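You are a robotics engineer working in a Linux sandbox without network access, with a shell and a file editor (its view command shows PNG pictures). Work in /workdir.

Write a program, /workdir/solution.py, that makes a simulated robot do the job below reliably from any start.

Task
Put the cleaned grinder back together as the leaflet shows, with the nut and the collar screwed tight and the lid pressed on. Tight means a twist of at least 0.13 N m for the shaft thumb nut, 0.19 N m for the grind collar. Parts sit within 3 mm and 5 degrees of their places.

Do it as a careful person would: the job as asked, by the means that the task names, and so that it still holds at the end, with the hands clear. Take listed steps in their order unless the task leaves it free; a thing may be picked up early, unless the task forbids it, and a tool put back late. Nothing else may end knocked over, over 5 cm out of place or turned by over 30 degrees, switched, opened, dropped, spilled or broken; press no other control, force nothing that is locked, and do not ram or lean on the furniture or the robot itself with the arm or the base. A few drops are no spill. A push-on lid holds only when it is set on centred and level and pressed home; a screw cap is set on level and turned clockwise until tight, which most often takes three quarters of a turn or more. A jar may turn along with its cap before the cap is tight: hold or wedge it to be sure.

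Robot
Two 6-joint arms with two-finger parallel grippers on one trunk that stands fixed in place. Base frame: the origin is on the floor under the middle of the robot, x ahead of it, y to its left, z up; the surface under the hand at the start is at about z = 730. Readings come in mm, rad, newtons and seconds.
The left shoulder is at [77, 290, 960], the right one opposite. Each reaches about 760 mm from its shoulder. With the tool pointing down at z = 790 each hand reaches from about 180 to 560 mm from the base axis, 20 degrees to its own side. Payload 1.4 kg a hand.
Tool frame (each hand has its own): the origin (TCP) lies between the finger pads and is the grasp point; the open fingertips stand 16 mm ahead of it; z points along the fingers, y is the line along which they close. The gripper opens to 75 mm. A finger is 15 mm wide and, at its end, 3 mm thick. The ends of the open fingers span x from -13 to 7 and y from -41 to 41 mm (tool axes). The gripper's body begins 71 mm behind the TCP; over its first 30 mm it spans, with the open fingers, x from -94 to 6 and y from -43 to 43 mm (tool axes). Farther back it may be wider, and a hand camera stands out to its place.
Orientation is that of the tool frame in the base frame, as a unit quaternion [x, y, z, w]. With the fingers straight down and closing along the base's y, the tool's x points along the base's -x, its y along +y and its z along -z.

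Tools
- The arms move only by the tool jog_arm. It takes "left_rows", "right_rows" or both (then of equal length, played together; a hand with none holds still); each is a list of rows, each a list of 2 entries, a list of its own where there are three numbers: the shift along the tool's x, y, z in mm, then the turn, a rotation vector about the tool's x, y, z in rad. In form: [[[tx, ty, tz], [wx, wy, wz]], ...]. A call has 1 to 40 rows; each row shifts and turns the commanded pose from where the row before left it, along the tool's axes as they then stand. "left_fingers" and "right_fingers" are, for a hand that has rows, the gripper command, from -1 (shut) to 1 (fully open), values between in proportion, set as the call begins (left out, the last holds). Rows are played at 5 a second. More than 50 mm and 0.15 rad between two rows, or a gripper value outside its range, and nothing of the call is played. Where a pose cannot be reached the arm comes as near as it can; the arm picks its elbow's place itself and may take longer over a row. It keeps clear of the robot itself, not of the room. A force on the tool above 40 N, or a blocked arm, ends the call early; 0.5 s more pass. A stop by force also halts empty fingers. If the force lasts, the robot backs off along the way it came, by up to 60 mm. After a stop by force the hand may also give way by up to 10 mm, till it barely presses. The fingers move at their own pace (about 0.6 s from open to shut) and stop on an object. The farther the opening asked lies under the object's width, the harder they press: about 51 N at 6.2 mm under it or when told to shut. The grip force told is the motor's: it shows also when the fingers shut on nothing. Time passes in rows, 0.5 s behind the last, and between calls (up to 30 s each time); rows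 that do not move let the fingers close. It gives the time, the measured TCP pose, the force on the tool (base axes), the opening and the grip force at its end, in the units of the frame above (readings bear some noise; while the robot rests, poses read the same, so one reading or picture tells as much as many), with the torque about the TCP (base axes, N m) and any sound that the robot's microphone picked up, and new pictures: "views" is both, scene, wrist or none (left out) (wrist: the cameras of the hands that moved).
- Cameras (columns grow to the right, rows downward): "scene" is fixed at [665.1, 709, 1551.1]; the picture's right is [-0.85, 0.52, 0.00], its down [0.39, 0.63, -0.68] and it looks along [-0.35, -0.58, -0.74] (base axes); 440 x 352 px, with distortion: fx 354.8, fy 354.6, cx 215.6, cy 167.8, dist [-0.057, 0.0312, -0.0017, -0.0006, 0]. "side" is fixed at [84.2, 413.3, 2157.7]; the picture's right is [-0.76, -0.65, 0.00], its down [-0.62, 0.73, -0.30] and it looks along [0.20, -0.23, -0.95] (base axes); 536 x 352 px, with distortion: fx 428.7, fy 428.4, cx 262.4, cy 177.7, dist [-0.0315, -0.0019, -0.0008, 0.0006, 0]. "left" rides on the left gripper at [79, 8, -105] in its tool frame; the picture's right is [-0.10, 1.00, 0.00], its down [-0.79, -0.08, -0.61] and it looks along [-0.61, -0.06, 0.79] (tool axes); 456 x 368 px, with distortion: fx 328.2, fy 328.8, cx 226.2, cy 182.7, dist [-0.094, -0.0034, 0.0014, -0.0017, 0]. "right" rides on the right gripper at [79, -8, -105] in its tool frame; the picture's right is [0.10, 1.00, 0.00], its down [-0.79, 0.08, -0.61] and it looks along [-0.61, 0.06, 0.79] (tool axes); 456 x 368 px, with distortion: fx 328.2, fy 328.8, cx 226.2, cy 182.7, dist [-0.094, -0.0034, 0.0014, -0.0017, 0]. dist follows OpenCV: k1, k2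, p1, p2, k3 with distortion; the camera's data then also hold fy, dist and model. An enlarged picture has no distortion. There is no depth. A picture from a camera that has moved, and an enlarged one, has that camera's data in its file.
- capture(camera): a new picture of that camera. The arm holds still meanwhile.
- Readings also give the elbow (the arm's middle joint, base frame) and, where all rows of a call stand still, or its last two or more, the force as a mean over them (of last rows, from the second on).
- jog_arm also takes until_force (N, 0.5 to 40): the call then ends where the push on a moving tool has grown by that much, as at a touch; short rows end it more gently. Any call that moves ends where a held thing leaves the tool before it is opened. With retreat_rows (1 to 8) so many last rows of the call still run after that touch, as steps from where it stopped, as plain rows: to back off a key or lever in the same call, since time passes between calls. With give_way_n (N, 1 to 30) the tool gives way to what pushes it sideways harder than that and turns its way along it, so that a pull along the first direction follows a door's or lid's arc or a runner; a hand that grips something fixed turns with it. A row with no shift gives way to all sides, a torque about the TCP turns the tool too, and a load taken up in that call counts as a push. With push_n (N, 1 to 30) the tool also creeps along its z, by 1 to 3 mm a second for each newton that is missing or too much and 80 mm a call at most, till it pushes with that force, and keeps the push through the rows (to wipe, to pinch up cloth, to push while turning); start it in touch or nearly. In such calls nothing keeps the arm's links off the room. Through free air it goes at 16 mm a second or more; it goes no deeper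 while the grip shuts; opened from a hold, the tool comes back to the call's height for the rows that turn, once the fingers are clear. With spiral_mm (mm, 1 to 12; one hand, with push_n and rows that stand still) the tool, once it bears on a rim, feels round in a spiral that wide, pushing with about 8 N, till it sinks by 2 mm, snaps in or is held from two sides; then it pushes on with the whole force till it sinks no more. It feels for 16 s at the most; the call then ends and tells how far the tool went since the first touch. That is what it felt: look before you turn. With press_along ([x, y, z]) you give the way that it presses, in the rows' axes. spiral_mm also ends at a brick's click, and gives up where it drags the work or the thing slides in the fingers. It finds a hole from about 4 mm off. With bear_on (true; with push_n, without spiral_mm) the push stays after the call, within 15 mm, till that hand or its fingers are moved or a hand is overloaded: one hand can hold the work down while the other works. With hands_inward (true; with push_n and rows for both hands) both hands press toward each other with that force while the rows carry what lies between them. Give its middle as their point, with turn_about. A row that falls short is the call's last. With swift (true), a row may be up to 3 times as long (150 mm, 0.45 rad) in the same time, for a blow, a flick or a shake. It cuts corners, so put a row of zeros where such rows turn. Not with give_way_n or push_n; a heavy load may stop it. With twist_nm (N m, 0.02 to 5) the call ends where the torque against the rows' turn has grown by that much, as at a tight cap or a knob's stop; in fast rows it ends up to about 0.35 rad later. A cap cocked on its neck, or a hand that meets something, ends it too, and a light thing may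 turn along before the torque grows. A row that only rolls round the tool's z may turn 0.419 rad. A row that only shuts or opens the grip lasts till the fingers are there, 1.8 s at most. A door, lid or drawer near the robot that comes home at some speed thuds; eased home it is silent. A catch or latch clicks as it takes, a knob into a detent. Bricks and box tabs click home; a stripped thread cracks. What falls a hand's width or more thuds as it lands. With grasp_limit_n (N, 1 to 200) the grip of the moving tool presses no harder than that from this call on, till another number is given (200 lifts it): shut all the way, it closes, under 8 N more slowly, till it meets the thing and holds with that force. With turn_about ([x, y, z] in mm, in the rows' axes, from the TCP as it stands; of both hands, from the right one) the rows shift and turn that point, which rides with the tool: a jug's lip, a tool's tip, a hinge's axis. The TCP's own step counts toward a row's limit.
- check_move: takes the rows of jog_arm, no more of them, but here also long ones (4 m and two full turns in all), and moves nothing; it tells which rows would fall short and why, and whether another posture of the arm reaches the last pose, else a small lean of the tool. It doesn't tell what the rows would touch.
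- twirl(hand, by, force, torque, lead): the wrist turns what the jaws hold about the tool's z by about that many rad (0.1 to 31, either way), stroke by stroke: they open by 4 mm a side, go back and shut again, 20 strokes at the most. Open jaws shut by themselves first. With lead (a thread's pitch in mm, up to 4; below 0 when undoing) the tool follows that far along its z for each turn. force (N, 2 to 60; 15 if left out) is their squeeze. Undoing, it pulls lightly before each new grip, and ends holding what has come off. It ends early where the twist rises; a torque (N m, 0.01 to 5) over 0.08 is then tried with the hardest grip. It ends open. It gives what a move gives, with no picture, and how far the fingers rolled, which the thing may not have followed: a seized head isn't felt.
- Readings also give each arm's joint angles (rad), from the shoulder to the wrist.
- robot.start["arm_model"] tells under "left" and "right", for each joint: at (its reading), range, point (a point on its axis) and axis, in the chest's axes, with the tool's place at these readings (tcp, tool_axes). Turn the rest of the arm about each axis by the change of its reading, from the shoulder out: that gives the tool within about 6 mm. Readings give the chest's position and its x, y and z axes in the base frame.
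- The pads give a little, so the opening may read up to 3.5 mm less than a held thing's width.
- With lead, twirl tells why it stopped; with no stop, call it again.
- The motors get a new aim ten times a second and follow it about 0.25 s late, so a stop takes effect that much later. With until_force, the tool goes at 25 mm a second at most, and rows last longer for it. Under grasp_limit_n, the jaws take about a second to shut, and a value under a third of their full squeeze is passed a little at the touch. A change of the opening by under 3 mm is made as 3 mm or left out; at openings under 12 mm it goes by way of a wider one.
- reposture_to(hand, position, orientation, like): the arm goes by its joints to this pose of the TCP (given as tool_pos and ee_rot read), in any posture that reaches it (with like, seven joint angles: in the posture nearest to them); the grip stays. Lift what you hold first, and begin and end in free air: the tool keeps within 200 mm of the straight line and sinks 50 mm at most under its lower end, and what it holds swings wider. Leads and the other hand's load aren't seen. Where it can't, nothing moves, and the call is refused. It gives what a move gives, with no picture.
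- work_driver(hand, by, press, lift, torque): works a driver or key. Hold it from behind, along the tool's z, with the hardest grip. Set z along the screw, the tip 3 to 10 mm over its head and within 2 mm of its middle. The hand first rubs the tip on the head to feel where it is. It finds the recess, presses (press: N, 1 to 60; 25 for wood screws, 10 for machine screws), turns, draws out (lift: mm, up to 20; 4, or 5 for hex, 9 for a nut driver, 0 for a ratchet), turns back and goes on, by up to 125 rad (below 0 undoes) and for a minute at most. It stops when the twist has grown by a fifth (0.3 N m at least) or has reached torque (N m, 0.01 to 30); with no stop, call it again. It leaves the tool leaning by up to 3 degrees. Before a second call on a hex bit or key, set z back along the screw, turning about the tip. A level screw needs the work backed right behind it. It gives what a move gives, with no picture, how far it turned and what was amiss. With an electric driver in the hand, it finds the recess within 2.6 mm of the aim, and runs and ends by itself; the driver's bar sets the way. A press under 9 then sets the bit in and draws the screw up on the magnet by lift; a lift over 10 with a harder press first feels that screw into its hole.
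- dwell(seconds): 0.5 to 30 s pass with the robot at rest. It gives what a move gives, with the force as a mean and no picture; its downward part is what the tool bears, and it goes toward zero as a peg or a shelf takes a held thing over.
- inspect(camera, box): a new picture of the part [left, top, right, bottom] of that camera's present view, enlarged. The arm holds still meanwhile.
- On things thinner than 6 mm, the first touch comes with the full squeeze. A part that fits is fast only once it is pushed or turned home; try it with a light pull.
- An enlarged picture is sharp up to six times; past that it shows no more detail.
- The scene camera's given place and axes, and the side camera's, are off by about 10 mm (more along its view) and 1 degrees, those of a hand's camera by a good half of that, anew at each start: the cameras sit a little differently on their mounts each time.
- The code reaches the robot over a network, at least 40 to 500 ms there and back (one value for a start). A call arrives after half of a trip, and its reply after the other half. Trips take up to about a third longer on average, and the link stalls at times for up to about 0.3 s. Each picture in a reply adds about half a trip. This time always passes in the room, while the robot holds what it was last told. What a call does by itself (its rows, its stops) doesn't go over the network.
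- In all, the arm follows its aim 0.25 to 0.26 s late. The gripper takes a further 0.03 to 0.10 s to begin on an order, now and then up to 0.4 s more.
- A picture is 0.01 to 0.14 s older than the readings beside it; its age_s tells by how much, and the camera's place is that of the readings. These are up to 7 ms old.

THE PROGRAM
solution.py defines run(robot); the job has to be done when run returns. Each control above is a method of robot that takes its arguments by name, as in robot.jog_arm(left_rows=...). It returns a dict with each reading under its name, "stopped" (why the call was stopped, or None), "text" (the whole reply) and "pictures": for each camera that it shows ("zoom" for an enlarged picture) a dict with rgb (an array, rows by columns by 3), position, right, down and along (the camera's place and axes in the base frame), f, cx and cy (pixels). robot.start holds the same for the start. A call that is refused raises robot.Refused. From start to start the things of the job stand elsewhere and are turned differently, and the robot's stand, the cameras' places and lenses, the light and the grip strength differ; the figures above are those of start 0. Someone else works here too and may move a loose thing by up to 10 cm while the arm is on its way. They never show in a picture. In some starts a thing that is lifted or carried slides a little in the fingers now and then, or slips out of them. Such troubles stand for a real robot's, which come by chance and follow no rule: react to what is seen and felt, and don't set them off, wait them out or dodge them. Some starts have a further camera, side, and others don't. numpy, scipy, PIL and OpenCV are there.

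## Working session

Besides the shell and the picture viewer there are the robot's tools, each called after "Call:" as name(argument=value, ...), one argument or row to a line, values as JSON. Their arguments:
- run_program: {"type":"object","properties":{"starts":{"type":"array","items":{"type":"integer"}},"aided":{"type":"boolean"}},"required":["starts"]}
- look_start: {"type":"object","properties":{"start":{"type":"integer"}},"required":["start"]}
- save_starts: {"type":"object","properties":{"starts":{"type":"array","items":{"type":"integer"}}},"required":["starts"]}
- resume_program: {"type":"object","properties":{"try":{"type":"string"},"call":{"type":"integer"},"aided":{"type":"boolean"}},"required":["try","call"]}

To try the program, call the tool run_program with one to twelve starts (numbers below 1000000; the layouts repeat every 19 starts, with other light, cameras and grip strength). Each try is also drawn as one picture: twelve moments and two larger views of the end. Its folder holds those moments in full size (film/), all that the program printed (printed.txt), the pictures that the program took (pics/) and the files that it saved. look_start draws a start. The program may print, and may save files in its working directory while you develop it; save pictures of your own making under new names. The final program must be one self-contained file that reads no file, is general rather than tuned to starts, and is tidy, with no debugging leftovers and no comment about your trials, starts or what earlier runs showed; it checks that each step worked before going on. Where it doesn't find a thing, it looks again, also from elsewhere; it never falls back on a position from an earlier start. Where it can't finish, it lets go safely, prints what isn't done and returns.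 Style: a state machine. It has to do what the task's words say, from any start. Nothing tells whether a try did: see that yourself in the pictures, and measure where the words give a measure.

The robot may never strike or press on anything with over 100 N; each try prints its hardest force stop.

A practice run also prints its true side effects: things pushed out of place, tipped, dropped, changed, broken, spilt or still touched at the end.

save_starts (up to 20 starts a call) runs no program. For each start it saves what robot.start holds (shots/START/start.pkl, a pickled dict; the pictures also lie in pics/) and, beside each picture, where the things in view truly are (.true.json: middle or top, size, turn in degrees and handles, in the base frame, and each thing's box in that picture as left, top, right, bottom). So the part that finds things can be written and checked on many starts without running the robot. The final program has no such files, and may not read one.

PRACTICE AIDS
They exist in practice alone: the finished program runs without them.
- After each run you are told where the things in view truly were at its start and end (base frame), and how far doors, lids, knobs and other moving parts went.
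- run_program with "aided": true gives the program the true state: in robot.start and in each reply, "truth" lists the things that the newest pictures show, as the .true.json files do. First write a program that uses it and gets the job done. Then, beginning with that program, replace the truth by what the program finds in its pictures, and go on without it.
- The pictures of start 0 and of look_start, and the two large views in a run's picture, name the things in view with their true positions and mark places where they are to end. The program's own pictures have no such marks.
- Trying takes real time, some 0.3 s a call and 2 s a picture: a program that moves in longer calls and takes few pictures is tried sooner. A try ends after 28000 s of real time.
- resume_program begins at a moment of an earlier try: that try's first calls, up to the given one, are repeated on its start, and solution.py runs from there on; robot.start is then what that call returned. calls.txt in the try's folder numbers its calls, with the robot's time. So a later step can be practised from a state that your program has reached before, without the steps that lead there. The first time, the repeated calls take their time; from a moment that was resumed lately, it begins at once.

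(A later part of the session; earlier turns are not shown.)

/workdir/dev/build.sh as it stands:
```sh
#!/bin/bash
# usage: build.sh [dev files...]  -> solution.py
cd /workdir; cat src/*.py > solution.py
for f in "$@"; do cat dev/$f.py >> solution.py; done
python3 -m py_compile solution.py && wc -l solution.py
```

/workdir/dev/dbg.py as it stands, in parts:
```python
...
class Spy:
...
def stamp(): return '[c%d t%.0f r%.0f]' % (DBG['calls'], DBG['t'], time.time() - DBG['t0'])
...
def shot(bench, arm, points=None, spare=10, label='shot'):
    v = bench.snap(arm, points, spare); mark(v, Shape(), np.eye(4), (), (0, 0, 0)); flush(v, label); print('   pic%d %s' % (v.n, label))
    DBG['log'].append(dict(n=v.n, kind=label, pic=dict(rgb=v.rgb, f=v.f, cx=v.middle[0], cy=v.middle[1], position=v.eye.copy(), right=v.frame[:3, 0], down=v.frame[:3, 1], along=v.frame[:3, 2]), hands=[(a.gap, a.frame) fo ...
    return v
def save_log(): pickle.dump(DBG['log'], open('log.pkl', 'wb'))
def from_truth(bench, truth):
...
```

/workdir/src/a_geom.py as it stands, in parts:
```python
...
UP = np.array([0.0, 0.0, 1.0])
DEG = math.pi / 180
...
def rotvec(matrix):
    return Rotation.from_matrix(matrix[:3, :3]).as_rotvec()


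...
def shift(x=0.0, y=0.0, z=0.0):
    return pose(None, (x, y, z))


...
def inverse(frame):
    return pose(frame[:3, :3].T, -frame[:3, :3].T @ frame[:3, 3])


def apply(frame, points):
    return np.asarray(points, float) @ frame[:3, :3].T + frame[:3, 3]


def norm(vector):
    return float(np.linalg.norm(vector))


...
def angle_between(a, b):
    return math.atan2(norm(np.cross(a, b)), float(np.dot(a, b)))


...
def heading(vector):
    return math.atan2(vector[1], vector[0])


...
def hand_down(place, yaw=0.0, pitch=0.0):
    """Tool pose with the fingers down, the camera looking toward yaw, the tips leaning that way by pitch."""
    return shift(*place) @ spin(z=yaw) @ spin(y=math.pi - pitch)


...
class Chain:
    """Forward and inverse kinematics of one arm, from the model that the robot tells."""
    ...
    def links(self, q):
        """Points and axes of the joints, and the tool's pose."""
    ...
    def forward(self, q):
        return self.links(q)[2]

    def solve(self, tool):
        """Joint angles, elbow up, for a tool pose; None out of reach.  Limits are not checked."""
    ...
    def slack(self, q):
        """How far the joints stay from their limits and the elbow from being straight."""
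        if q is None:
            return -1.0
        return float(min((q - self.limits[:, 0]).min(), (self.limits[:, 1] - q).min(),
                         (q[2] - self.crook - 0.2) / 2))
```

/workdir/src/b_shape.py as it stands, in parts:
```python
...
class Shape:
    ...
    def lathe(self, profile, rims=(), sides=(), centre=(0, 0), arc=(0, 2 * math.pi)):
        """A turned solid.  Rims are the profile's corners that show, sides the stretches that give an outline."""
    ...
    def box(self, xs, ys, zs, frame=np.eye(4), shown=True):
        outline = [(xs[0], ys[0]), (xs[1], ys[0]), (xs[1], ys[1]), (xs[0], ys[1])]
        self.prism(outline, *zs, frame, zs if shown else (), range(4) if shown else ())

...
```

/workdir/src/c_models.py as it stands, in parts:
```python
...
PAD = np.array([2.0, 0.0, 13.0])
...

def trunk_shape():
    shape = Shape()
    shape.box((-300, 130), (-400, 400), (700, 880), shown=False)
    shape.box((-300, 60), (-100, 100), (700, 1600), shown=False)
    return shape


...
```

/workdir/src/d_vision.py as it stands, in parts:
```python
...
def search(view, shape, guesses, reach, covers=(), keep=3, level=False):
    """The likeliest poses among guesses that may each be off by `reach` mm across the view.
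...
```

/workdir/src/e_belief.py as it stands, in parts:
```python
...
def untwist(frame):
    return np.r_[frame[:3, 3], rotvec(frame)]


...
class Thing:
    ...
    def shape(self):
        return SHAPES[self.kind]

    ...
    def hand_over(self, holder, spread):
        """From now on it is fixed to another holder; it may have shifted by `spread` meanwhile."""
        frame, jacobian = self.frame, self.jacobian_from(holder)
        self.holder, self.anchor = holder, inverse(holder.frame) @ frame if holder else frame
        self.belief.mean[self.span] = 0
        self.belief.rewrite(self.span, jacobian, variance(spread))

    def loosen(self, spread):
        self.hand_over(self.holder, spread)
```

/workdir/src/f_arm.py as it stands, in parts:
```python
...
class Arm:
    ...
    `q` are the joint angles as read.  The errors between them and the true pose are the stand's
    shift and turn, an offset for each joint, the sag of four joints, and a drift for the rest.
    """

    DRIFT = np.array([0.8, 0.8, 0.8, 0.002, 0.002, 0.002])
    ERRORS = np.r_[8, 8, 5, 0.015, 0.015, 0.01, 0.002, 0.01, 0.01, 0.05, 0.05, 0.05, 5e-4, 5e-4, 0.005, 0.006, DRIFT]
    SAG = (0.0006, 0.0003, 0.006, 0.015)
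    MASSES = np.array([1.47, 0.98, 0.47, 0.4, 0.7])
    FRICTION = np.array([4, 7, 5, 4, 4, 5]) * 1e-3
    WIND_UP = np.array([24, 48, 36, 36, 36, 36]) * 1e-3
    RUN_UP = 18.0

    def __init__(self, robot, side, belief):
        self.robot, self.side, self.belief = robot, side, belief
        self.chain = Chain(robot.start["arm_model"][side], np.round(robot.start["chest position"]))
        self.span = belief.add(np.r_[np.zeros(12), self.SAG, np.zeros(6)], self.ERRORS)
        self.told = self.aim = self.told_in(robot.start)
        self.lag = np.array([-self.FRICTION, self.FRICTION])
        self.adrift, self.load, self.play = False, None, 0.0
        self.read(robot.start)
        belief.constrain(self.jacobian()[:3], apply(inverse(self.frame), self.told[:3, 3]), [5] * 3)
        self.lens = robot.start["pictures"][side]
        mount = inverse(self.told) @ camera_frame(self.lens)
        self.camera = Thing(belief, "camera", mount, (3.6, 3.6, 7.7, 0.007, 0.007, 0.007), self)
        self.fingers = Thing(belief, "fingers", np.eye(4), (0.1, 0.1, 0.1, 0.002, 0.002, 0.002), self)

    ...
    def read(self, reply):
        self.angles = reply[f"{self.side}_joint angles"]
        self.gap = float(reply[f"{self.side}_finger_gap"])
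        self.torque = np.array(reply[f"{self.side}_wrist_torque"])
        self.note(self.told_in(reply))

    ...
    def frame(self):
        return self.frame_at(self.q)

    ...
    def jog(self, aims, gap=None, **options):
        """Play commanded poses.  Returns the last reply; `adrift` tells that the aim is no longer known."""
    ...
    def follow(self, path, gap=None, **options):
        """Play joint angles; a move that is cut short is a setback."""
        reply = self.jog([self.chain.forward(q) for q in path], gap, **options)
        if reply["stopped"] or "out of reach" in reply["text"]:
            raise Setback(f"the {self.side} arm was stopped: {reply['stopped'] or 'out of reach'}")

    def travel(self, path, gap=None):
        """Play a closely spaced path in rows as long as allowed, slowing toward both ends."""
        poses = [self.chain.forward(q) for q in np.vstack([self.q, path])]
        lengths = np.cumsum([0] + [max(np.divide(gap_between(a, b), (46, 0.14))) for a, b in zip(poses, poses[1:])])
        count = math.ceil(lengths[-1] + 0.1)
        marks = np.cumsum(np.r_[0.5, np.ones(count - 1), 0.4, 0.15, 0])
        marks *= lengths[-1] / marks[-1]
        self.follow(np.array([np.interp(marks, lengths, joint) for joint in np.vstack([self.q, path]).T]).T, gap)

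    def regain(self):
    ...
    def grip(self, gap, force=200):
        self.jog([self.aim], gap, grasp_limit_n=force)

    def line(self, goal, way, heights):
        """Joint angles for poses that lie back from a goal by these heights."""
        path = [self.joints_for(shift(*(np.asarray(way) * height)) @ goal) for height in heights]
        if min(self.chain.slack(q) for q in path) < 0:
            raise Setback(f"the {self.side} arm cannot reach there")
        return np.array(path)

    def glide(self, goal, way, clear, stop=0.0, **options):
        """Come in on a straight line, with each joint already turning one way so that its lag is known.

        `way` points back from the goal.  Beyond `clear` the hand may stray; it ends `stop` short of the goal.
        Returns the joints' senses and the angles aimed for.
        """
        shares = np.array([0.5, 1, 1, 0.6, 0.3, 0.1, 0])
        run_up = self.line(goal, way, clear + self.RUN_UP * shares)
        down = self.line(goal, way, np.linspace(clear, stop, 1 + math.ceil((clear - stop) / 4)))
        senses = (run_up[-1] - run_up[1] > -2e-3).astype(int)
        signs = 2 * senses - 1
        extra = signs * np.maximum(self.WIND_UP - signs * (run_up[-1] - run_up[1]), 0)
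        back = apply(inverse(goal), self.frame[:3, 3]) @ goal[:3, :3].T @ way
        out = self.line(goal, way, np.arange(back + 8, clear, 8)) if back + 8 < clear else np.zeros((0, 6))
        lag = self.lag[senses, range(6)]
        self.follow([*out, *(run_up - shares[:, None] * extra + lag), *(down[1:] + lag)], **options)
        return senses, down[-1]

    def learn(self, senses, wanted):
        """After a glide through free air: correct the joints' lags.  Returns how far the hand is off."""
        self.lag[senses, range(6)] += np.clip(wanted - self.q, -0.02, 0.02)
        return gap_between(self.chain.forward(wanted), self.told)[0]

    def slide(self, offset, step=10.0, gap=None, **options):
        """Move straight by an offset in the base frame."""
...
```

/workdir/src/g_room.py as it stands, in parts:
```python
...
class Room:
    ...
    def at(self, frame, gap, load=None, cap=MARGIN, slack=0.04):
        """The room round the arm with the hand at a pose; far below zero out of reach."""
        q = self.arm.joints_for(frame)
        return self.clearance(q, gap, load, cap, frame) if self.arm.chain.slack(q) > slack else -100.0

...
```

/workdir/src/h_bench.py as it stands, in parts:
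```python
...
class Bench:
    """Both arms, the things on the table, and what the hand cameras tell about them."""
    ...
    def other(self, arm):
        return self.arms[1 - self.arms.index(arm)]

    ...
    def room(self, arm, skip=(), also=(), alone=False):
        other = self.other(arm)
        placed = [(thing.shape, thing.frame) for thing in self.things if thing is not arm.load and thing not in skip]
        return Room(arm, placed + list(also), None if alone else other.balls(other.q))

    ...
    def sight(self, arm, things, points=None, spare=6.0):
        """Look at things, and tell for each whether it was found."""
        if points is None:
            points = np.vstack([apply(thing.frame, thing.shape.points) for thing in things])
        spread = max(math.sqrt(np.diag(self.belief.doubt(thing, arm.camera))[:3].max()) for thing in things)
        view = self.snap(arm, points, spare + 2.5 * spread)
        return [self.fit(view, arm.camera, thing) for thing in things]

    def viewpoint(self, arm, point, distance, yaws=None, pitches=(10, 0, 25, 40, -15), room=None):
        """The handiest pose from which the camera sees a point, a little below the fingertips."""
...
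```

View /workdir/runs/013_start11/film.png

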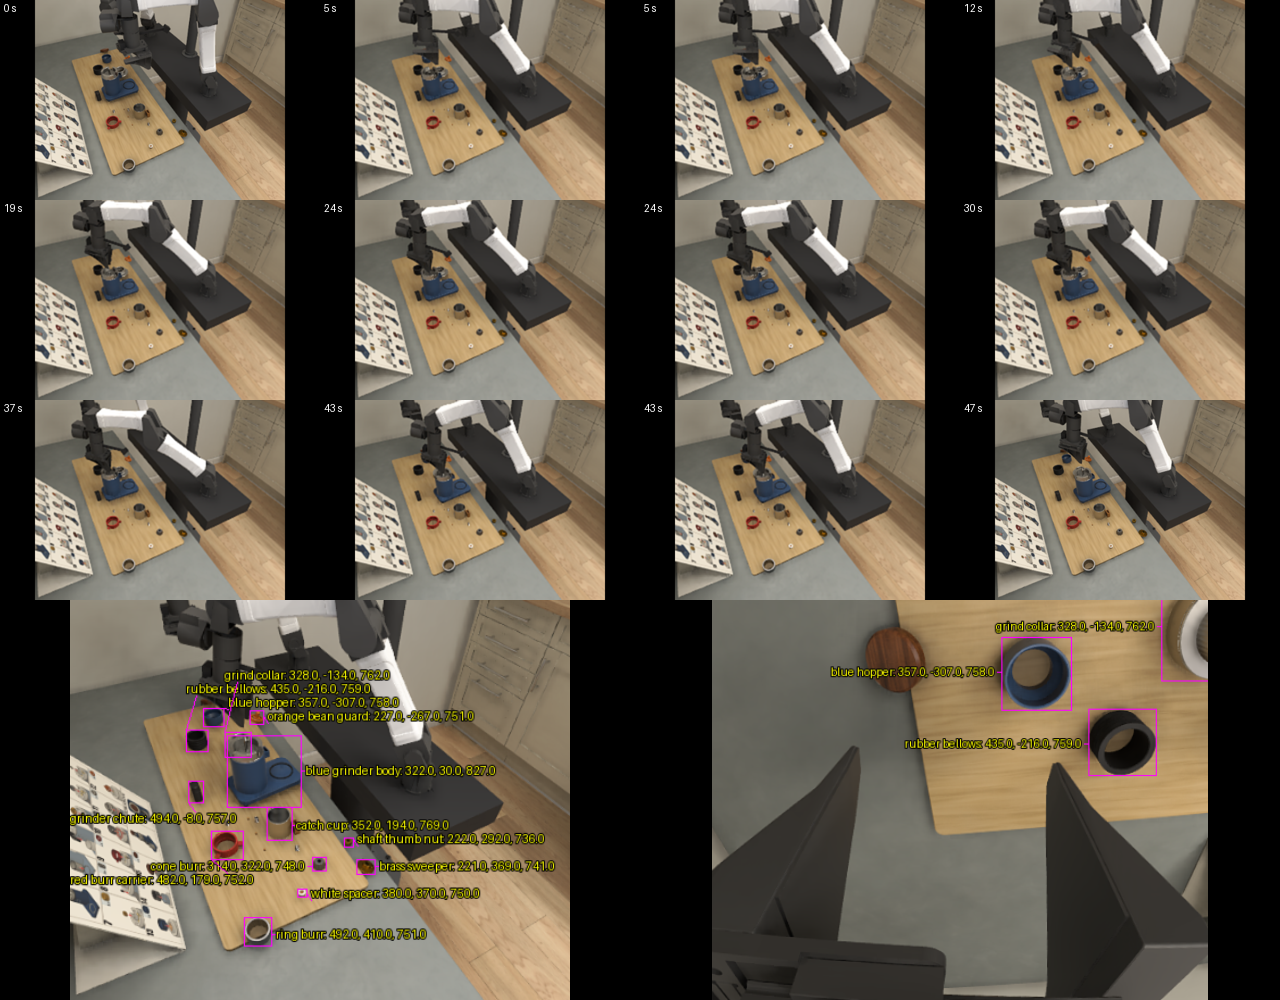

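```bash
cd /workdir; cat > dev/sheet.py <<'E'
import sys,glob,cv2,numpy as np
# usage: sheet.py RUN[_start] "1,2,5-8" cols scale
d=sorted(glob.glob('/workdir/runs/%s*'%sys.argv[1]))[0]; ns=[]
for p in sys.argv[2].split(','):
    a=p.split('-'); ns+=list(range(int(a[0]),int(a[-1])+1))
cols=int(sys.argv[3]) if len(sys.argv)>3 else 3; sc=float(sys.argv[4]) if len(sys.argv)>4 else 0.7
W,H=int(684*sc),int(560*sc)
ims=[cv2.resize(cv2.imread('%s/dbg/%03d.jpg'%(d,n)),(W,H),interpolation=cv2.INTER_AREA) for n in ns if glob.glob('%s/dbg/%03d.jpg'%(d,n))]
ims+=[ims[0]*0]*(-len(ims)%cols)
cv2.imwrite('/workdir/tmp/a.png',np.vstack([np.hstack(ims[i:i+cols]) for i in range(0,len(ims),cols)]))
E
python3 dev/sheet.py 013 1,3,6,10,16,17 3 0.65
```

```text
(no output)
```

View /workdir/tmp/a.png

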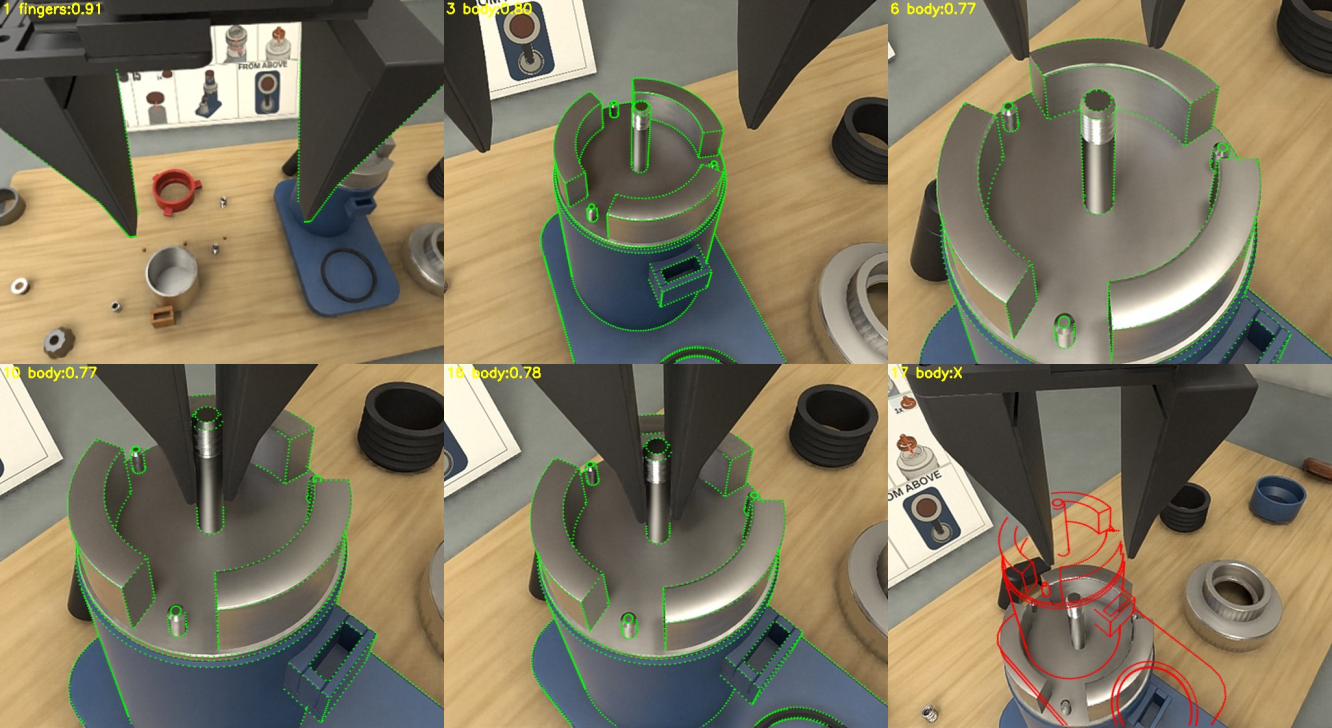

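```bash
cd /workdir; cat > dev/e_common.py <<'E'

def run(robot):
    robot = Spy(robot)
    try: work(robot)
    except Exception: print(traceback.format_exc()[-1500:])
    save_log(); print(stamp())
E
cat > dev/e_glide.py <<'E'

def probe(robot, arm, frames):
    rows = []; c = arm.aim
    for P in frames:
        d = untwist(inverse(c) @ P); rows.append([d[:3].tolist(), d[3:].tolist()]); c = P
    t = robot.check_move(**{arm.side + '_rows': rows}).get(arm.side + ' hand would fall short')
    import re
    if not t or 'body' not in t: return None
    return int(re.search(r'row (\d+)', t)[1]) - 1
def work(robot):
    b = Bench(robot); L, R = b.arms
    T = from_truth(b, robot.start['truth'])
    b.travel(R, hand_down((330, -420, 980), -0.3))
    rec = []
    for y in (0, 120, 300, 420, 500):
        for z in (750, 790, 850, 920):
            for yaw, pitch in ((0, 0), (0, 30), (1.2, 0), (0, -20)):
                if y < 200 and yaw: yaw = -yaw
                fr = [hand_down((x, y, z), yaw, pitch * DEG) for x in range(350, 130, -6)]
                i = probe(robot, L, fr)
                if i is not None: rec.append((y, z, yaw, pitch, i, fr[i], L.chain.solve(fr[i])))
    pickle.dump(rec, open('probe.pkl', 'wb')); print(stamp(), len(rec))
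    out = []
    for G in (hand_down((400, 150, 900), -0.4, 15 * DEG), hand_down((560, 330, 850), 0, 30 * DEG)):
        b.travel(L, shift(z=30) @ G)
        ch = L.chain; at = lambda h: ch.solve(shift(z=h) @ G)
        sg = np.where(at(0) - at(18) > -2e-3, 1, -1); extra = sg * np.maximum(L.WIND_UP - sg * (at(0) - at(18)), 0); lag = sg * L.FRICTION
        print('signs', sg, 'motion', (at(0) - at(18)) * 1000)
        styles = dict(ease=([.5, 1, 1, .6, .3, .1, 0], []), const=([.5, 1, 1, .75, .5, .25, 0], []), fast=([.5, 1, 1, .5, 0], []), on4=([.5, 1, 1, .6, .3, .1, 0], [4, 4, 4]), on2=([.5, 1, 1, .6, .3, .1, 0], [2] * 6), con4=([.5, 1, 1, .75, .5, .25, 0], [4, 4, 4]))
        for name, (sh, steps) in styles.items():
            for rep in range(3):
                c = sum(steps); j = np.random.default_rng(rep).normal(0, 0.002, 6) * (rep > 0)
                L.follow([at(c + 18 * s) - extra * s + lag + j for s in sh] + [at(c - h) + lag + j for h in np.cumsum(steps)])
                W = ch.forward(at(0) + j); e1 = L.told[:3, 3] - W[:3, 3]; r1 = rotvec(L.told @ inverse(W)) * 1000; q1 = (L.q - at(0) - j) * 1000; a1 = (np.array(L.angles)[ch.JOINTS] - at(0) - j) * 1000
                L.read(robot.dwell(seconds=0.5)); e2 = L.told[:3, 3] - W[:3, 3]
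                print(name, 'pos', np.round(e1, 1), 'rot', np.round(r1), 'q', np.round(q1), 'angles', np.round(a1), 'later', np.round(e2 - e1, 1))
E
dev/build.sh dbg e_common e_glide
```

```text
1348 solution.py
```

Call:
run_program(
  starts=[11],
  aided=true,
)

```text
start 11: the program ran to its end; ended at 141 s after 155 calls; force stops 0; side effects: none; picture: runs/014_start11/film.png
truly, at the start (base frame, mm): blue grinder body middle [377.0, -5.0, 827.0], turned -90.0 degrees; catch cup middle [352.0, 194.0, 769.0], turned -95.0 degrees; grinder chute middle [494.0, -8.0, 757.0], turned 177.0 degrees; brass sweeper middle [221.0, 369.0, 741.0], turned 139.0 degrees; cone burr middle [314.0, 322.0, 748.0], turned -79.0 degrees; white spacer middle [380.0, 370.0, 750.0], turned -90.0 degrees; carrier spring middle [339.0, 262.0, 747.0], turned -48.0 degrees; carrier spring middle [455.0, 119.0, 747.0], turned 48.0 degrees; carrier spring middle [389.0, 141.0, 747.0], turned -172.0 degrees; red burr carrier middle [482.0, 179.0, 752.0], turned -169.0 degrees; ring burr middle [492.0, 410.0, 751.0], turned -111.0 degrees; orange bean guard middle [227.0, -267.0, 751.0], turned 127.0 degrees; blue hopper middle [357.0, -307.0, 758.0], turned -165.0 degrees; rubber bellows middle [435.0, -216.0, 759.0], turned 87.0 degrees; shaft thumb nut middle [222.0, 292.0, 736.0], turned -46.0 degrees; grind collar middle [328.0, -134.0, 762.0], turned -72.0 degrees
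truly, at the end (base frame, mm): blue grinder body middle [377.0, -5.0, 827.0], turned -90.0 degrees; catch cup middle [352.0, 194.0, 769.0], turned -95.0 degrees; grinder chute middle [494.0, -8.0, 757.0], turned 177.0 degrees; brass sweeper middle [221.0, 369.0, 741.0], turned 139.0 degrees; cone burr middle [314.0, 322.0, 748.0], turned -79.0 degrees; white spacer middle [380.0, 370.0, 750.0], turned -90.0 degrees; carrier spring middle [339.0, 262.0, 747.0], turned -48.0 degrees; carrier spring middle [455.0, 119.0, 747.0], turned 48.0 degrees; carrier spring middle [389.0, 141.0, 747.0], turned -172.0 degrees; red burr carrier middle [482.0, 179.0, 752.0], turned -169.0 degrees; ring burr middle [492.0, 410.0, 751.0], turned -111.0 degrees; orange bean guard middle [227.0, -267.0, 751.0], turned 127.0 degrees; blue hopper middle [357.0, -307.0, 758.0], turned -165.0 degrees; rubber bellows middle [435.0, -216.0, 759.0], turned 87.0 degrees; shaft thumb nut middle [222.0, 292.0, 736.0], turned -46.0 degrees; grind collar middle [328.0, -134.0, 762.0], turned -72.0 degrees
2. -3.  1.] later [0.  0.1 0. ]
con4 pos [-1.  -0.2 -1.4] rot [-3.  2. -5.] q [ 0. -2.  8. -6. -5. -4.] angles [ 1. -1.  6. -6. -4. -3.] later [0. 0. 0.]
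signs [ 1  1  1 -1  1  1] motion [  0.    23.05  36.85 -59.9    0.     0.  ]
ease pos [-0.6 -1.5 -1. ] rot [-5.  4. -3.] q [ 1.  1.  1.  2. -6.  0.] angles [ 1.  2. -1.  2. -6. -1.] later [0.2 0.1 0.1]
ease pos [-0.5 -0.9 -0.9] rot [-3.  4. -2.] q [ 1.  2. -1.  3. -3.  1.] angles [ 0.  2. -2.  3. -4.  0.] later [0. 0. 0.]
ease pos [-0.2 -1.4 -2.7] rot [-1.  6. -1.] q [ 3.  7. -3.  2.  0.  2.] angles [ 2.  6. -4.  5. -0.  3.] later [0.1 0.  0.3]
const pos [-0.  -1.2 -1.7] rot [-3.  4. -3.] q [ 1.  5. -2.  1. -4.  0.] angles [ 1.  5. -3.  2. -4. -1.] later [0.  0.  0.1]
const pos [ 0.7 -1.1 -1.7] rot [ 3.  2. -2.] q [ 4.  6. -3. -1.  4. -0.] angles [ 4.  5. -6.  1.  5.  0.] later [-0.1  0.1  0. ]
const pos [ 0.1 -0.9 -1.4] rot [-2.  2. -3.] q [ 1.  3. -0. -1. -3. -1.] angles [ 0.  5. -0.  0. -2. -1.] later [-0.1 -0.2 -0.2]
fast pos [ 1.2  0.3 -0.9] rot [ 1. -0. -4.] q [-1.  5. -5. -1. -1. -4.] angles [-0.  5. -5.  0. -2. -4.] later [-0.1 -0.2  0.1]
fast pos [ 1.  -0.1  0.6] rot [-0. -0. -5.] q [-0.  3. -7.  4. -3. -4.] angles [ 0.  3. -9.  7. -2. -5.] later [ 0.  -1.4 -0.7]
fast pos [-0.1 -1.  -0.1] rot [-1. -2. -1.] q [ 2. -2.  5. -4. -1.  1.] angles [ 2. -2.  3. -4.  2.  3.] later [-0.1 -0.3 -0.4]
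on4 pos [-0.  -2.1 -0.6] rot [2. 2. 1.] q [5. 1. 0. 0. 5. 4.] angles [ 5.  2. -0.  0.  5.  5.] later [0.  0.1 0. ]
on4 pos [ 0.5 -1.5 -0.2] rot [3. 2. 0.] q [ 4.  3. -5.  3.  5.  2.] angles [ 4.  3. -4.  3.  3.  2.] later [-0.1 -0.1  0.2]
on4 pos [ 0.6 -1.4  0.1] rot [ 1.  2. -0.] q [ 3.  3. -6.  5.  2.  2.] angles [ 2.  3. -6.  5.  2.  3.] later [0. 0. 0.]
on2 pos [ 0.5 -1.6 -1. ] rot [0. 4. 0.] q [ 4.  5. -6.  4.  2.  3.] angles [ 5.  4. -5.  4.  3.  3.] later [0.  0.1 0.1]
on2 pos [-0.1 -1.4  0.2] rot [-1.  2. -1.] q [ 3.  0. -2.  4. -0.  2.] angles [ 2. -2. -1.  3. -1.  2.] later [-0.1  0.   0.1]
on2 pos [-0.1 -1.5  0.1] rot [ 1.  2. -2.] q [ 4.  0. -1.  3.  2.  0.] angles [ 2. -1. -0.  2.  2.  1.] later [-0.1  0.   0. ]
con4 pos [ 0.6 -1.1 -0.2] rot [ 1. -2. -4.] q [ 2.  0.  1. -4.  0. -2.] angles [ 3.  0.  2. -3.  1. -1.] later [-0.1 -0.1  0. ]
con4 pos [ 0.4 -1.6 -0.2] rot [ 1.  2. -2.] q [ 4.  3. -4.  3.  2.  1.] angles [ 4.  3. -6.  3.  1.  0.] later [0.  0.  0.1]
con4 pos [ 0.5 -1.2 -0.2] rot [-3.  4. -1.] q [ 2.  4. -8.  8. -2.  1.] angles [ 0.  5. -7.  7. -2.  1.] later [0.  0.  0.2]
[c155 t141 r85]
```

```bash
cd /workdir; head -22 runs/014_start11/printed.txt | cut -c1-130; python3 - <<'E'
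import glob
for f in sorted(glob.glob('/workdir/src/[a-g]*.py')): exec(open(f).read())
import pickle
np.set_printoptions(precision=0,suppress=True,linewidth=200)
rec=pickle.load(open('/workdir/runs/014_start11/probe.pkl','rb'))
d=pickle.load(open('shots/11/start.pkl','rb')); ch=Chain(d['arm_model']['left'],np.array([0,0,960.]))
for y,z,yaw,p,i,F,q in rec:
    cam=apply(F,(90,0,-108)); pts=ch.links(q)[0] if q is not None else np.zeros((6,3))
    print(y,z,yaw,p,'x=%.0f'%F[0,3],'cam',cam,'wrist',pts[4],'elbow',pts[2], 'slack %.2f'%ch.slack(q))
E
```

```text
   pic1 l fingers 0.91/189 moved(cam) [ 1.9 -3.7  0.3] 
   pic2 r fingers 0.89/189 moved(cam) [-0.8 -0.9 -3.7] 
[c81 t3 r16] 52
signs [ 1  1  1 -1  1  1] motion [  0.    15.49  52.35 -67.84   0.     0.  ]
ease pos [-0.5 -0.6 -0.9] rot [-2. -2. -2.] q [ 2. -3.  7. -7. -2. -1.] angles [ 1. -2.  6. -8. -2. -1.] later [-0.1  0.   0. ]
ease pos [-1.3  0.  -2. ] rot [ 1.  4. -0.] q [ 1.  1.  6. -3. -0.  1.] angles [ 1.  2.  5. -3. -1.  0.] later [0.1 0.3 0.1]
ease pos [-0.8 -1.1 -0.7] rot [-2. -1. -3.] q [ 3. -2.  5. -5. -1.  0.] angles [ 3.  0.  3. -4. -0.  2.] later [0.  0.2 0. ]
const pos [-1.1 -0.7 -0.2] rot [ 3.  3. -2.] q [ 4.  1. -1.  4.  2.  1.] angles [ 3.  1. -1.  3.  3.  1.] later [0.  0.  0.1]
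const pos [-0.6 -0.4 -1. ] rot [ 1.  4. -0.] q [ 1.  3. -1.  2. -0.  1.] angles [ 1.  4. -0.  1. -3.  0.] later [-0.1 -0.1  0.1]
const pos [-1.2 -0.8 -1. ] rot [ 3.  3. -0.] q [4. 1. 2. 0. 2. 3.] angles [ 5.  0.  1. -1.  2.  4.] later [-0.1 -0.1 -0.2]
fast pos [-0.3 -0.6 -0.2] rot [ 2.  1. -2.] q [ 3.  2. -2.  2.  2.  1.] angles [ 3.  1. -1.  1.  3.  1.] later [ 0.  -0.2 -0.2]
fast pos [-0.8 -0.1 -0.1] rot [ 1.  2. -0.] q [ 1. -1.  1.  2.  0.  1.] angles [ 1. -0. -0.  2. -1.  0.] later [-0.3 -0.4 -0.2]
fast pos [-0.8 -0.3 -0.5] rot [ 3.  5. -0.] q [ 2.  3. -3.  5.  2.  2.] angles [ 1.  4. -2.  4.  2.  2.] later [0.  0.  0.1]
on4 pos [-0.5 -0.8 -0.8] rot [ 2.  1. -2.] q [ 3.  2.  0. -0.  2.  1.] angles [ 3.  5. -2.  1.  3.  2.] later [-0.1  0.   0. ]
on4 pos [-0.7 -1.3 -0.9] rot [ 1.  4. -0.] q [ 4.  4. -2.  3.  0.  3.] angles [ 5.  5. -3.  2.  1.  3.] later [0.  0.1 0. ]
on4 pos [-1.3 -0.5 -1.2] rot [ 1.  3. -0.] q [ 3.  0.  4. -1.  0.  2.] angles [ 1.  2.  1.  1. -0.  2.] later [0.1 0.1 0. ]
on2 pos [-0.9 -0.9 -0.8] rot [-3.  3. -2.] q [ 1. -0.  4. -2. -4.  0.] angles [ 1. -1.  5. -4. -4. -1.] later [-0.1  0.  -0.2]
on2 pos [-1.1 -1.1 -1.1] rot [ 2.  6. -0.] q [ 3.  4. -2.  4. -0.  3.] angles [ 5.  5. -2.  4.  1.  3.] later [ 0.   0.  -0.1]
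on2 pos [-0.5 -1.1 -1.2] rot [ 3.  5. -0.] q [ 4.  6. -4.  3.  2.  3.] angles [ 3.  6. -4.  3.  2.  2.] later [0.  0.1 0. ]
con4 pos [-0.6 -1.  -1.3] rot [3. 5. 0.] q [ 3.  6. -3.  3.  1.  3.] angles [ 3.  6. -4.  5.  1.  2.] later [0. 0. 0.]
con4 pos [-0.4 -0.9 -0.8] rot [-0.  7. -1.] q [ 1.  6. -5.  5. -3.  1.] angles [ 1.  5. -3.  2. -3.  1.] later [0.  0.1 0. ]
con4 pos [-1.  -0.2 -1.4] rot [-3.  2. -5.] q [ 0. -2.  8. -6. -5. -4.] angles [ 1. -1.  6. -6. -4. -3.] later [0. 0. 0.]
0 750 0 0 x=248 cam [158.   0. 858.] wrist [316. -31. 916.] elbow [ 178.  148. 1160.] slack 0.70
0 750 0 30 x=308 cam [176.   0. 799.] wrist [284. -31. 928.] elbow [ 157.  157. 1176.] slack 0.80
0 750 -1.2 0 x=218 cam [185.  84. 858.] wrist [252. -76. 916.] elbow [ 148.  127. 1158.] slack 0.69
0 750 0 -20 x=146 cam [ 98.   0. 882.] wrist [264. -33. 884.] elbow [ 164.  130. 1154.] slack 0.74
0 790 0 0 x=164 cam [ 74.   0. 898.] wrist [225. -35. 956.] elbow [ 123.  172. 1194.] slack 0.80
0 790 0 30 x=308 cam [176.   0. 839.] wrist [284. -31. 968.] elbow [ 143.  177. 1191.] slack 0.79
0 790 -1.2 0 x=218 cam [185.  84. 898.] wrist [252. -76. 956.] elbow [ 140.  144. 1174.] slack 0.67
0 790 0 -20 x=164 cam [116.   0. 922.] wrist [284. -32. 923.] elbow [ 163.  147. 1167.] slack 0.70
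0 850 0 0 x=164 cam [ 74.   0. 958.] wrist [ 225.  -35. 1016.] elbow [ 109.  200. 1208.] slack 0.69
0 850 0 30 x=170 cam [ 38.   0. 899.] wrist [ 133.  -38. 1021.] elbow [  77.  221. 1217.] slack 0.73
0 850 -1.2 0 x=200 cam [167.  84. 958.] wrist [ 232.  -77. 1016.] elbow [ 120.  169. 1193.] slack 0.62
120 750 0 0 x=248 cam [158. 120. 858.] wrist [323.  96. 916.] elbow [ 174.  212. 1193.] slack 0.80
120 750 0 30 x=308 cam [176. 120. 799.] wrist [290.  96. 932.] elbow [ 149.  221. 1205.] slack 0.57
120 750 -1.2 0 x=218 cam [185. 204. 858.] wrist [258.  48. 916.] elbow [ 144.  193. 1197.] slack 0.74
120 750 0 -20 x=146 cam [ 98. 120. 882.] wrist [271.  93. 881.] elbow [ 173.  190. 1185.] slack 0.71
120 790 0 0 x=164 cam [ 74. 120. 898.] wrist [233.  90. 956.] elbow [ 102.  249. 1220.] slack 0.57
120 790 0 30 x=308 cam [176. 120. 839.] wrist [290.  96. 972.] elbow [ 120.  247. 1217.] slack 0.60
120 790 -1.2 0 x=218 cam [185. 204. 898.] wrist [258.  48. 956.] elbow [ 125.  218. 1210.] slack 0.77
120 790 0 -20 x=164 cam [116. 120. 922.] wrist [291.  95. 921.] elbow [ 158.  212. 1199.] slack 0.79
120 850 0 0 x=164 cam [ 74. 120. 958.] wrist [ 233.   90. 1016.] elbow [  72.  285. 1224.] slack 0.68
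120 850 0 30 x=170 cam [ 38. 120. 899.] wrist [ 138.   84. 1024.] elbow [  46.  338. 1217.] slack 0.48
120 850 -1.2 0 x=200 cam [167. 204. 958.] wrist [ 239.   47. 1016.] elbow [  92.  255. 1222.] slack 0.75
120 850 0 -20 x=170 cam [122. 120. 982.] wrist [297.  95. 981.] elbow [ 130.  239. 1214.] slack 0.58
300 750 0 0 x=248 cam [158. 300. 858.] wrist [331. 300. 916.] elbow [ 167.  300. 1209.] slack 0.53
300 750 0 30 x=308 cam [176. 300. 799.] wrist [297. 300. 936.] elbow [ 140.  300. 1217.] slack 0.25
300 750 1.2 0 x=218 cam [185. 216. 858.] wrist [272. 350. 916.] elbow [ 130.  316. 1219.] slack 0.31
300 750 0 -20 x=152 cam [104. 300. 882.] wrist [287. 300. 878.] elbow [ 192.  300. 1199.] slack 0.45
300 790 0 0 x=200 cam [110. 300. 898.] wrist [283. 300. 956.] elbow [  82.  300. 1224.] slack 0.38
300 790 0 30 x=308 cam [176. 300. 839.] wrist [297. 300. 976.] elbow [  77.  300. 1224.] slack 0.29
300 790 1.2 0 x=218 cam [185. 216. 898.] wrist [272. 350. 956.] elbow [  77.  304. 1224.] slack 0.36
300 790 0 -20 x=170 cam [122. 300. 922.] wrist [305. 300. 918.] elbow [ 157.  300. 1213.] slack 0.54
300 850 0 0 x=224 cam [134. 300. 958.] wrist [ 307.  300. 1016.] elbow [  53.  300. 1223.] slack 0.59
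300 850 0 30 x=254 cam [122. 300. 899.] wrist [ 243.  300. 1036.] elbow [ -57.  300. 1185.] slack 0.27
300 850 1.2 0 x=200 cam [167. 216. 958.] wrist [ 254.  351. 1016.] elbow [   2.  285. 1212.] slack 0.43
300 850 0 -20 x=182 cam [134. 300. 982.] wrist [317. 300. 978.] elbow [ 112.  300. 1222.] slack 0.55
300 920 0 0 x=188 cam [  98.  300. 1028.] wrist [ 271.  300. 1086.] elbow [ -16.  300. 1206.] slack 0.39
300 920 0 30 x=272 cam [140. 300. 969.] wrist [ 261.  300. 1106.] elbow [ -60.  300. 1184.] slack 0.55
300 920 1.2 0 x=176 cam [ 143.  216. 1028.] wrist [ 230.  353. 1086.] elbow [ -47.  267. 1188.] slack 0.32
300 920 0 -20 x=152 cam [ 104.  300. 1052.] wrist [ 287.  300. 1048.] elbow [  40.  300. 1221.] slack 0.22
420 750 0 0 x=248 cam [158. 420. 858.] wrist [327. 438. 916.] elbow [ 171.  357. 1202.] slack 0.65
420 750 0 30 x=308 cam [176. 420. 799.] wrist [293. 438. 934.] elbow [ 145.  350. 1212.] slack 0.40
420 750 1.2 0 x=212 cam [179. 336. 858.] wrist [256. 488. 916.] elbow [ 137.  374. 1209.] slack 0.53
420 750 0 -20 x=146 cam [ 98. 420. 882.] wrist [276. 441. 880.] elbow [ 179.  378. 1194.] slack 0.56
420 790 0 0 x=164 cam [ 74. 420. 898.] wrist [239. 445. 956.] elbow [  82.  318. 1224.] slack 0.40
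420 790 0 30 x=308 cam [176. 420. 839.] wrist [293. 438. 974.] elbow [ 102.  325. 1222.] slack 0.44
420 790 1.2 0 x=212 cam [179. 336. 898.] wrist [256. 488. 956.] elbow [ 108.  346. 1220.] slack 0.57
420 790 0 -20 x=164 cam [116. 420. 922.] wrist [295. 439. 919.] elbow [ 156.  357. 1208.] slack 0.64
420 850 0 0 x=164 cam [ 74. 420. 958.] wrist [ 239.  445. 1016.] elbow [  40.  284. 1220.] slack 0.53
420 850 0 30 x=170 cam [ 38. 420. 899.] wrist [ 143.  453. 1026.] elbow [   5.  199. 1187.] slack 0.30
420 850 1.2 0 x=200 cam [167. 336. 958.] wrist [ 243.  489. 1016.] elbow [  67.  307. 1224.] slack 0.65
420 850 0 -20 x=170 cam [122. 420. 982.] wrist [301. 439. 979.] elbow [ 117.  333. 1220.] slack 0.58
500 750 1.2 0 x=206 cam [173. 416. 858.] wrist [244. 574. 916.] elbow [ 139.  418. 1194.] slack 0.78
```

```bash
cd /workdir; python3 - <<'E'
p='/workdir/src/c_models.py'; s=open(p).read()
s=s.replace('''    shape.box((-300, 130), (-400, 400), (700, 880), shown=False)
    shape.box((-300, 60), (-100, 100), (700, 1600), shown=False)
''','''    shape.box((-200, 146), (-445, 445), (700, 853), shown=False)
    shape.box((-200, 30), (-60, 60), (700, 1600), shown=False)
    for y in (-300, 300):
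        shape.lathe([(0, 850), (45, 850), (45, 1030), (0, 1030)], centre=(60, y))
''').replace('''def trunk_shape():
''','''def trunk_shape():
    """The robot's stand, in the base frame."""
''')
open(p,'w').write(s)
p='/workdir/src/f_arm.py'; s=open(p).read()
s=s.replace("FRICTION = np.array([4, 7, 5, 4, 4, 5]) * 1e-3","LAG = np.array([2, 4, 5, 3, 3, 3]) * 1e-3")
s=s.replace("        self.lag = np.array([-self.FRICTION, self.FRICTION])\n","")
s=s.replace("self.adrift, self.load, self.play = False, None, 0.0","self.adrift, self.load, self.play, self.bias = False, None, 0.0, np.zeros(3)")
i=s.index("    def glide(")
s=s[:i]+'''    def glide(self, goal, way, clear, stop=0.0, **options):
        """Come in on a straight line, with each joint already turning one way so that its lag repeats.

        `way` points back from the goal.  Beyond `clear` the hand may stray; it ends `stop` short of the goal.
        Returns by how much the hand has missed that end.
        """
        shares = np.array([0.5, 1, 1, 0.75, 0.5, 0.25, 0])
        biased = shift(*self.bias) @ goal
        run_up = self.line(biased, way, clear + self.RUN_UP * shares)
        down = self.line(biased, way, np.linspace(clear, stop, 1 + math.ceil((clear - stop) / 4)))
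        signs = np.where(run_up[-1] - run_up[1] > -2e-3, 1, -1)
        extra = signs * np.maximum(self.WIND_UP - signs * (run_up[-1] - run_up[1]), 0)
        back = (self.frame[:3, 3] - goal[:3, 3]) @ way
        out = self.line(goal, way, np.arange(back + 8, clear, 8)) if back + 8 < clear else []
        lag = signs * self.LAG
        self.follow([*out, *(run_up - shares[:, None] * extra + lag), *(down[1:] + lag)], **options)
        return goal[:3, 3] + stop * np.asarray(way) - self.frame[:3, 3]

    def slide(self, offset, step=10.0, gap=None, **options):
        """Move straight by an offset in the base frame."""
        count = math.ceil(norm(offset) / step)
        path = self.line(self.frame, offset, np.arange(1, count + 1) / count)
        self.follow(path + self.LAG * np.clip((path[-1] - self.q) / 0.01, -1, 1), gap, **options)
'''
s=s.replace('''        marks *= lengths[-1] / marks[-1]
''','''        marks *= lengths[-1] / marks[-1]
        self.bias = np.zeros(3)
''')
open(p,'w').write(s)
E
cat > dev/e_body.py <<'E'

def work(robot):
    b = Bench(robot); L, R = b.arms
    T = from_truth(b, robot.start['truth']); body = T['body'][0]
    A = min(b.arms, key=lambda a: norm((body.frame[:3, 3] - a.chain.base)[:2])); O = b.other(A)
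    if body.frame[2, 3] < 739: body.loosen([5, 5, 5, .1, .1, .03])
    b.travel(O, hand_down((330, 420 * np.sign(O.chain.base[1]), 980), 0.3 * np.sign(O.chain.base[1])))
    crown = apply(body.frame, (0, 0, 140)); rad = heading(crown - A.chain.base)
    top = lambda: apply(body.frame, body.shape.points[body.shape.points[:, 2] > 95])
    for d in (300, 230):
        b.travel(A, b.viewpoint(A, crown, d)); b.sight(A, [body])
    def grasp():
        for p in (10, 20, 30, 35, 40, 45):
            G = hand_down(apply(body.frame, (0, 0, 150)), rad, p * DEG) @ shift(*-PAD)
            if min(b.room(A, [body]).at(shift(z=h) @ G, 24) for h in (0, 50, 110)) > 0: return G
    G = grasp(); print('room', b.room(A).at(G, 24), 'pitch', angle_between(G[:3, 2], -UP) / DEG, 'R', norm((crown - A.chain.base)[:2]), 'closing dir in body', body.frame[:3, :3].T @ G[:3, 1])
    b.travel(A, shift(z=45) @ G, 24); b.sight(A, [body], top())
    m = A.glide(grasp(), UP, 30); print('miss', m)
    A.grip(0); print('gap', A.gap, stamp())
    body.loosen([1] * 3 + [.01] * 3); b.sight(A, [body], top())
    body.hand_over(A, [0.1] * 3 + [.001] * 3); A.load = body
    a0 = A.aim; t0 = A.told; l0 = body.local
    for h in (30, 60, 75, 90, 105, 120, 135):
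        o = A.jog([shift(z=h - 7) @ a0] + [shift(z=h) @ a0] * 3)
        body.loosen([4] * 3 + [.04] * 3)
        r = b.sight(A, [body], top())
        print(h, 'rise', A.told[:3, 3] - t0[:3, 3], 'turn', rotvec(A.told @ inverse(t0)) / DEG, 'F', o.get(A.side + '_mean force'), 'slip', untwist(inverse(l0 @ shift(z=150)) @ body.local @ shift(z=150)) * [1, 1, 1, 57, 57, 57])
        if A.told[2, 3] - t0[2, 3] > 30 or A.adrift: break
    v = b.viewpoint(O, body.middle - UP * 40, 330, heading(crown - O.chain.base) + np.array([0, .3, -.3]), (35, 25, 45))
    if v is not None: b.travel(O, v); shot(b, O, apply(body.frame, body.shape.points), 30)
    move = np.array([-60, 0, 0]) if crown[0] < 520 else np.array([-150, 0, 0])
    a1 = A.aim
    A.jog([shift(*(move * k / 10)) @ a1 for k in range(1, 11)]); print('moved', A.told[:3, 3] - t0[:3, 3])
    a1 = A.aim
    A.jog([shift(z=-k) @ a1 for k in np.linspace(0, a1[2, 3] - a0[2, 3], 14)]); print('down', A.told[:3, 3] - t0[:3, 3])
    body.loosen([4] * 3 + [.04] * 3); b.sight(A, [body], top())
    A.grip(30); A.load = None; body.hand_over(None, [3] * 3 + [.03] * 3); A.slide(UP * 60); b.sight(A, [body])
E
dev/build.sh dbg e_common e_body
```

```text
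1345 solution.py
```

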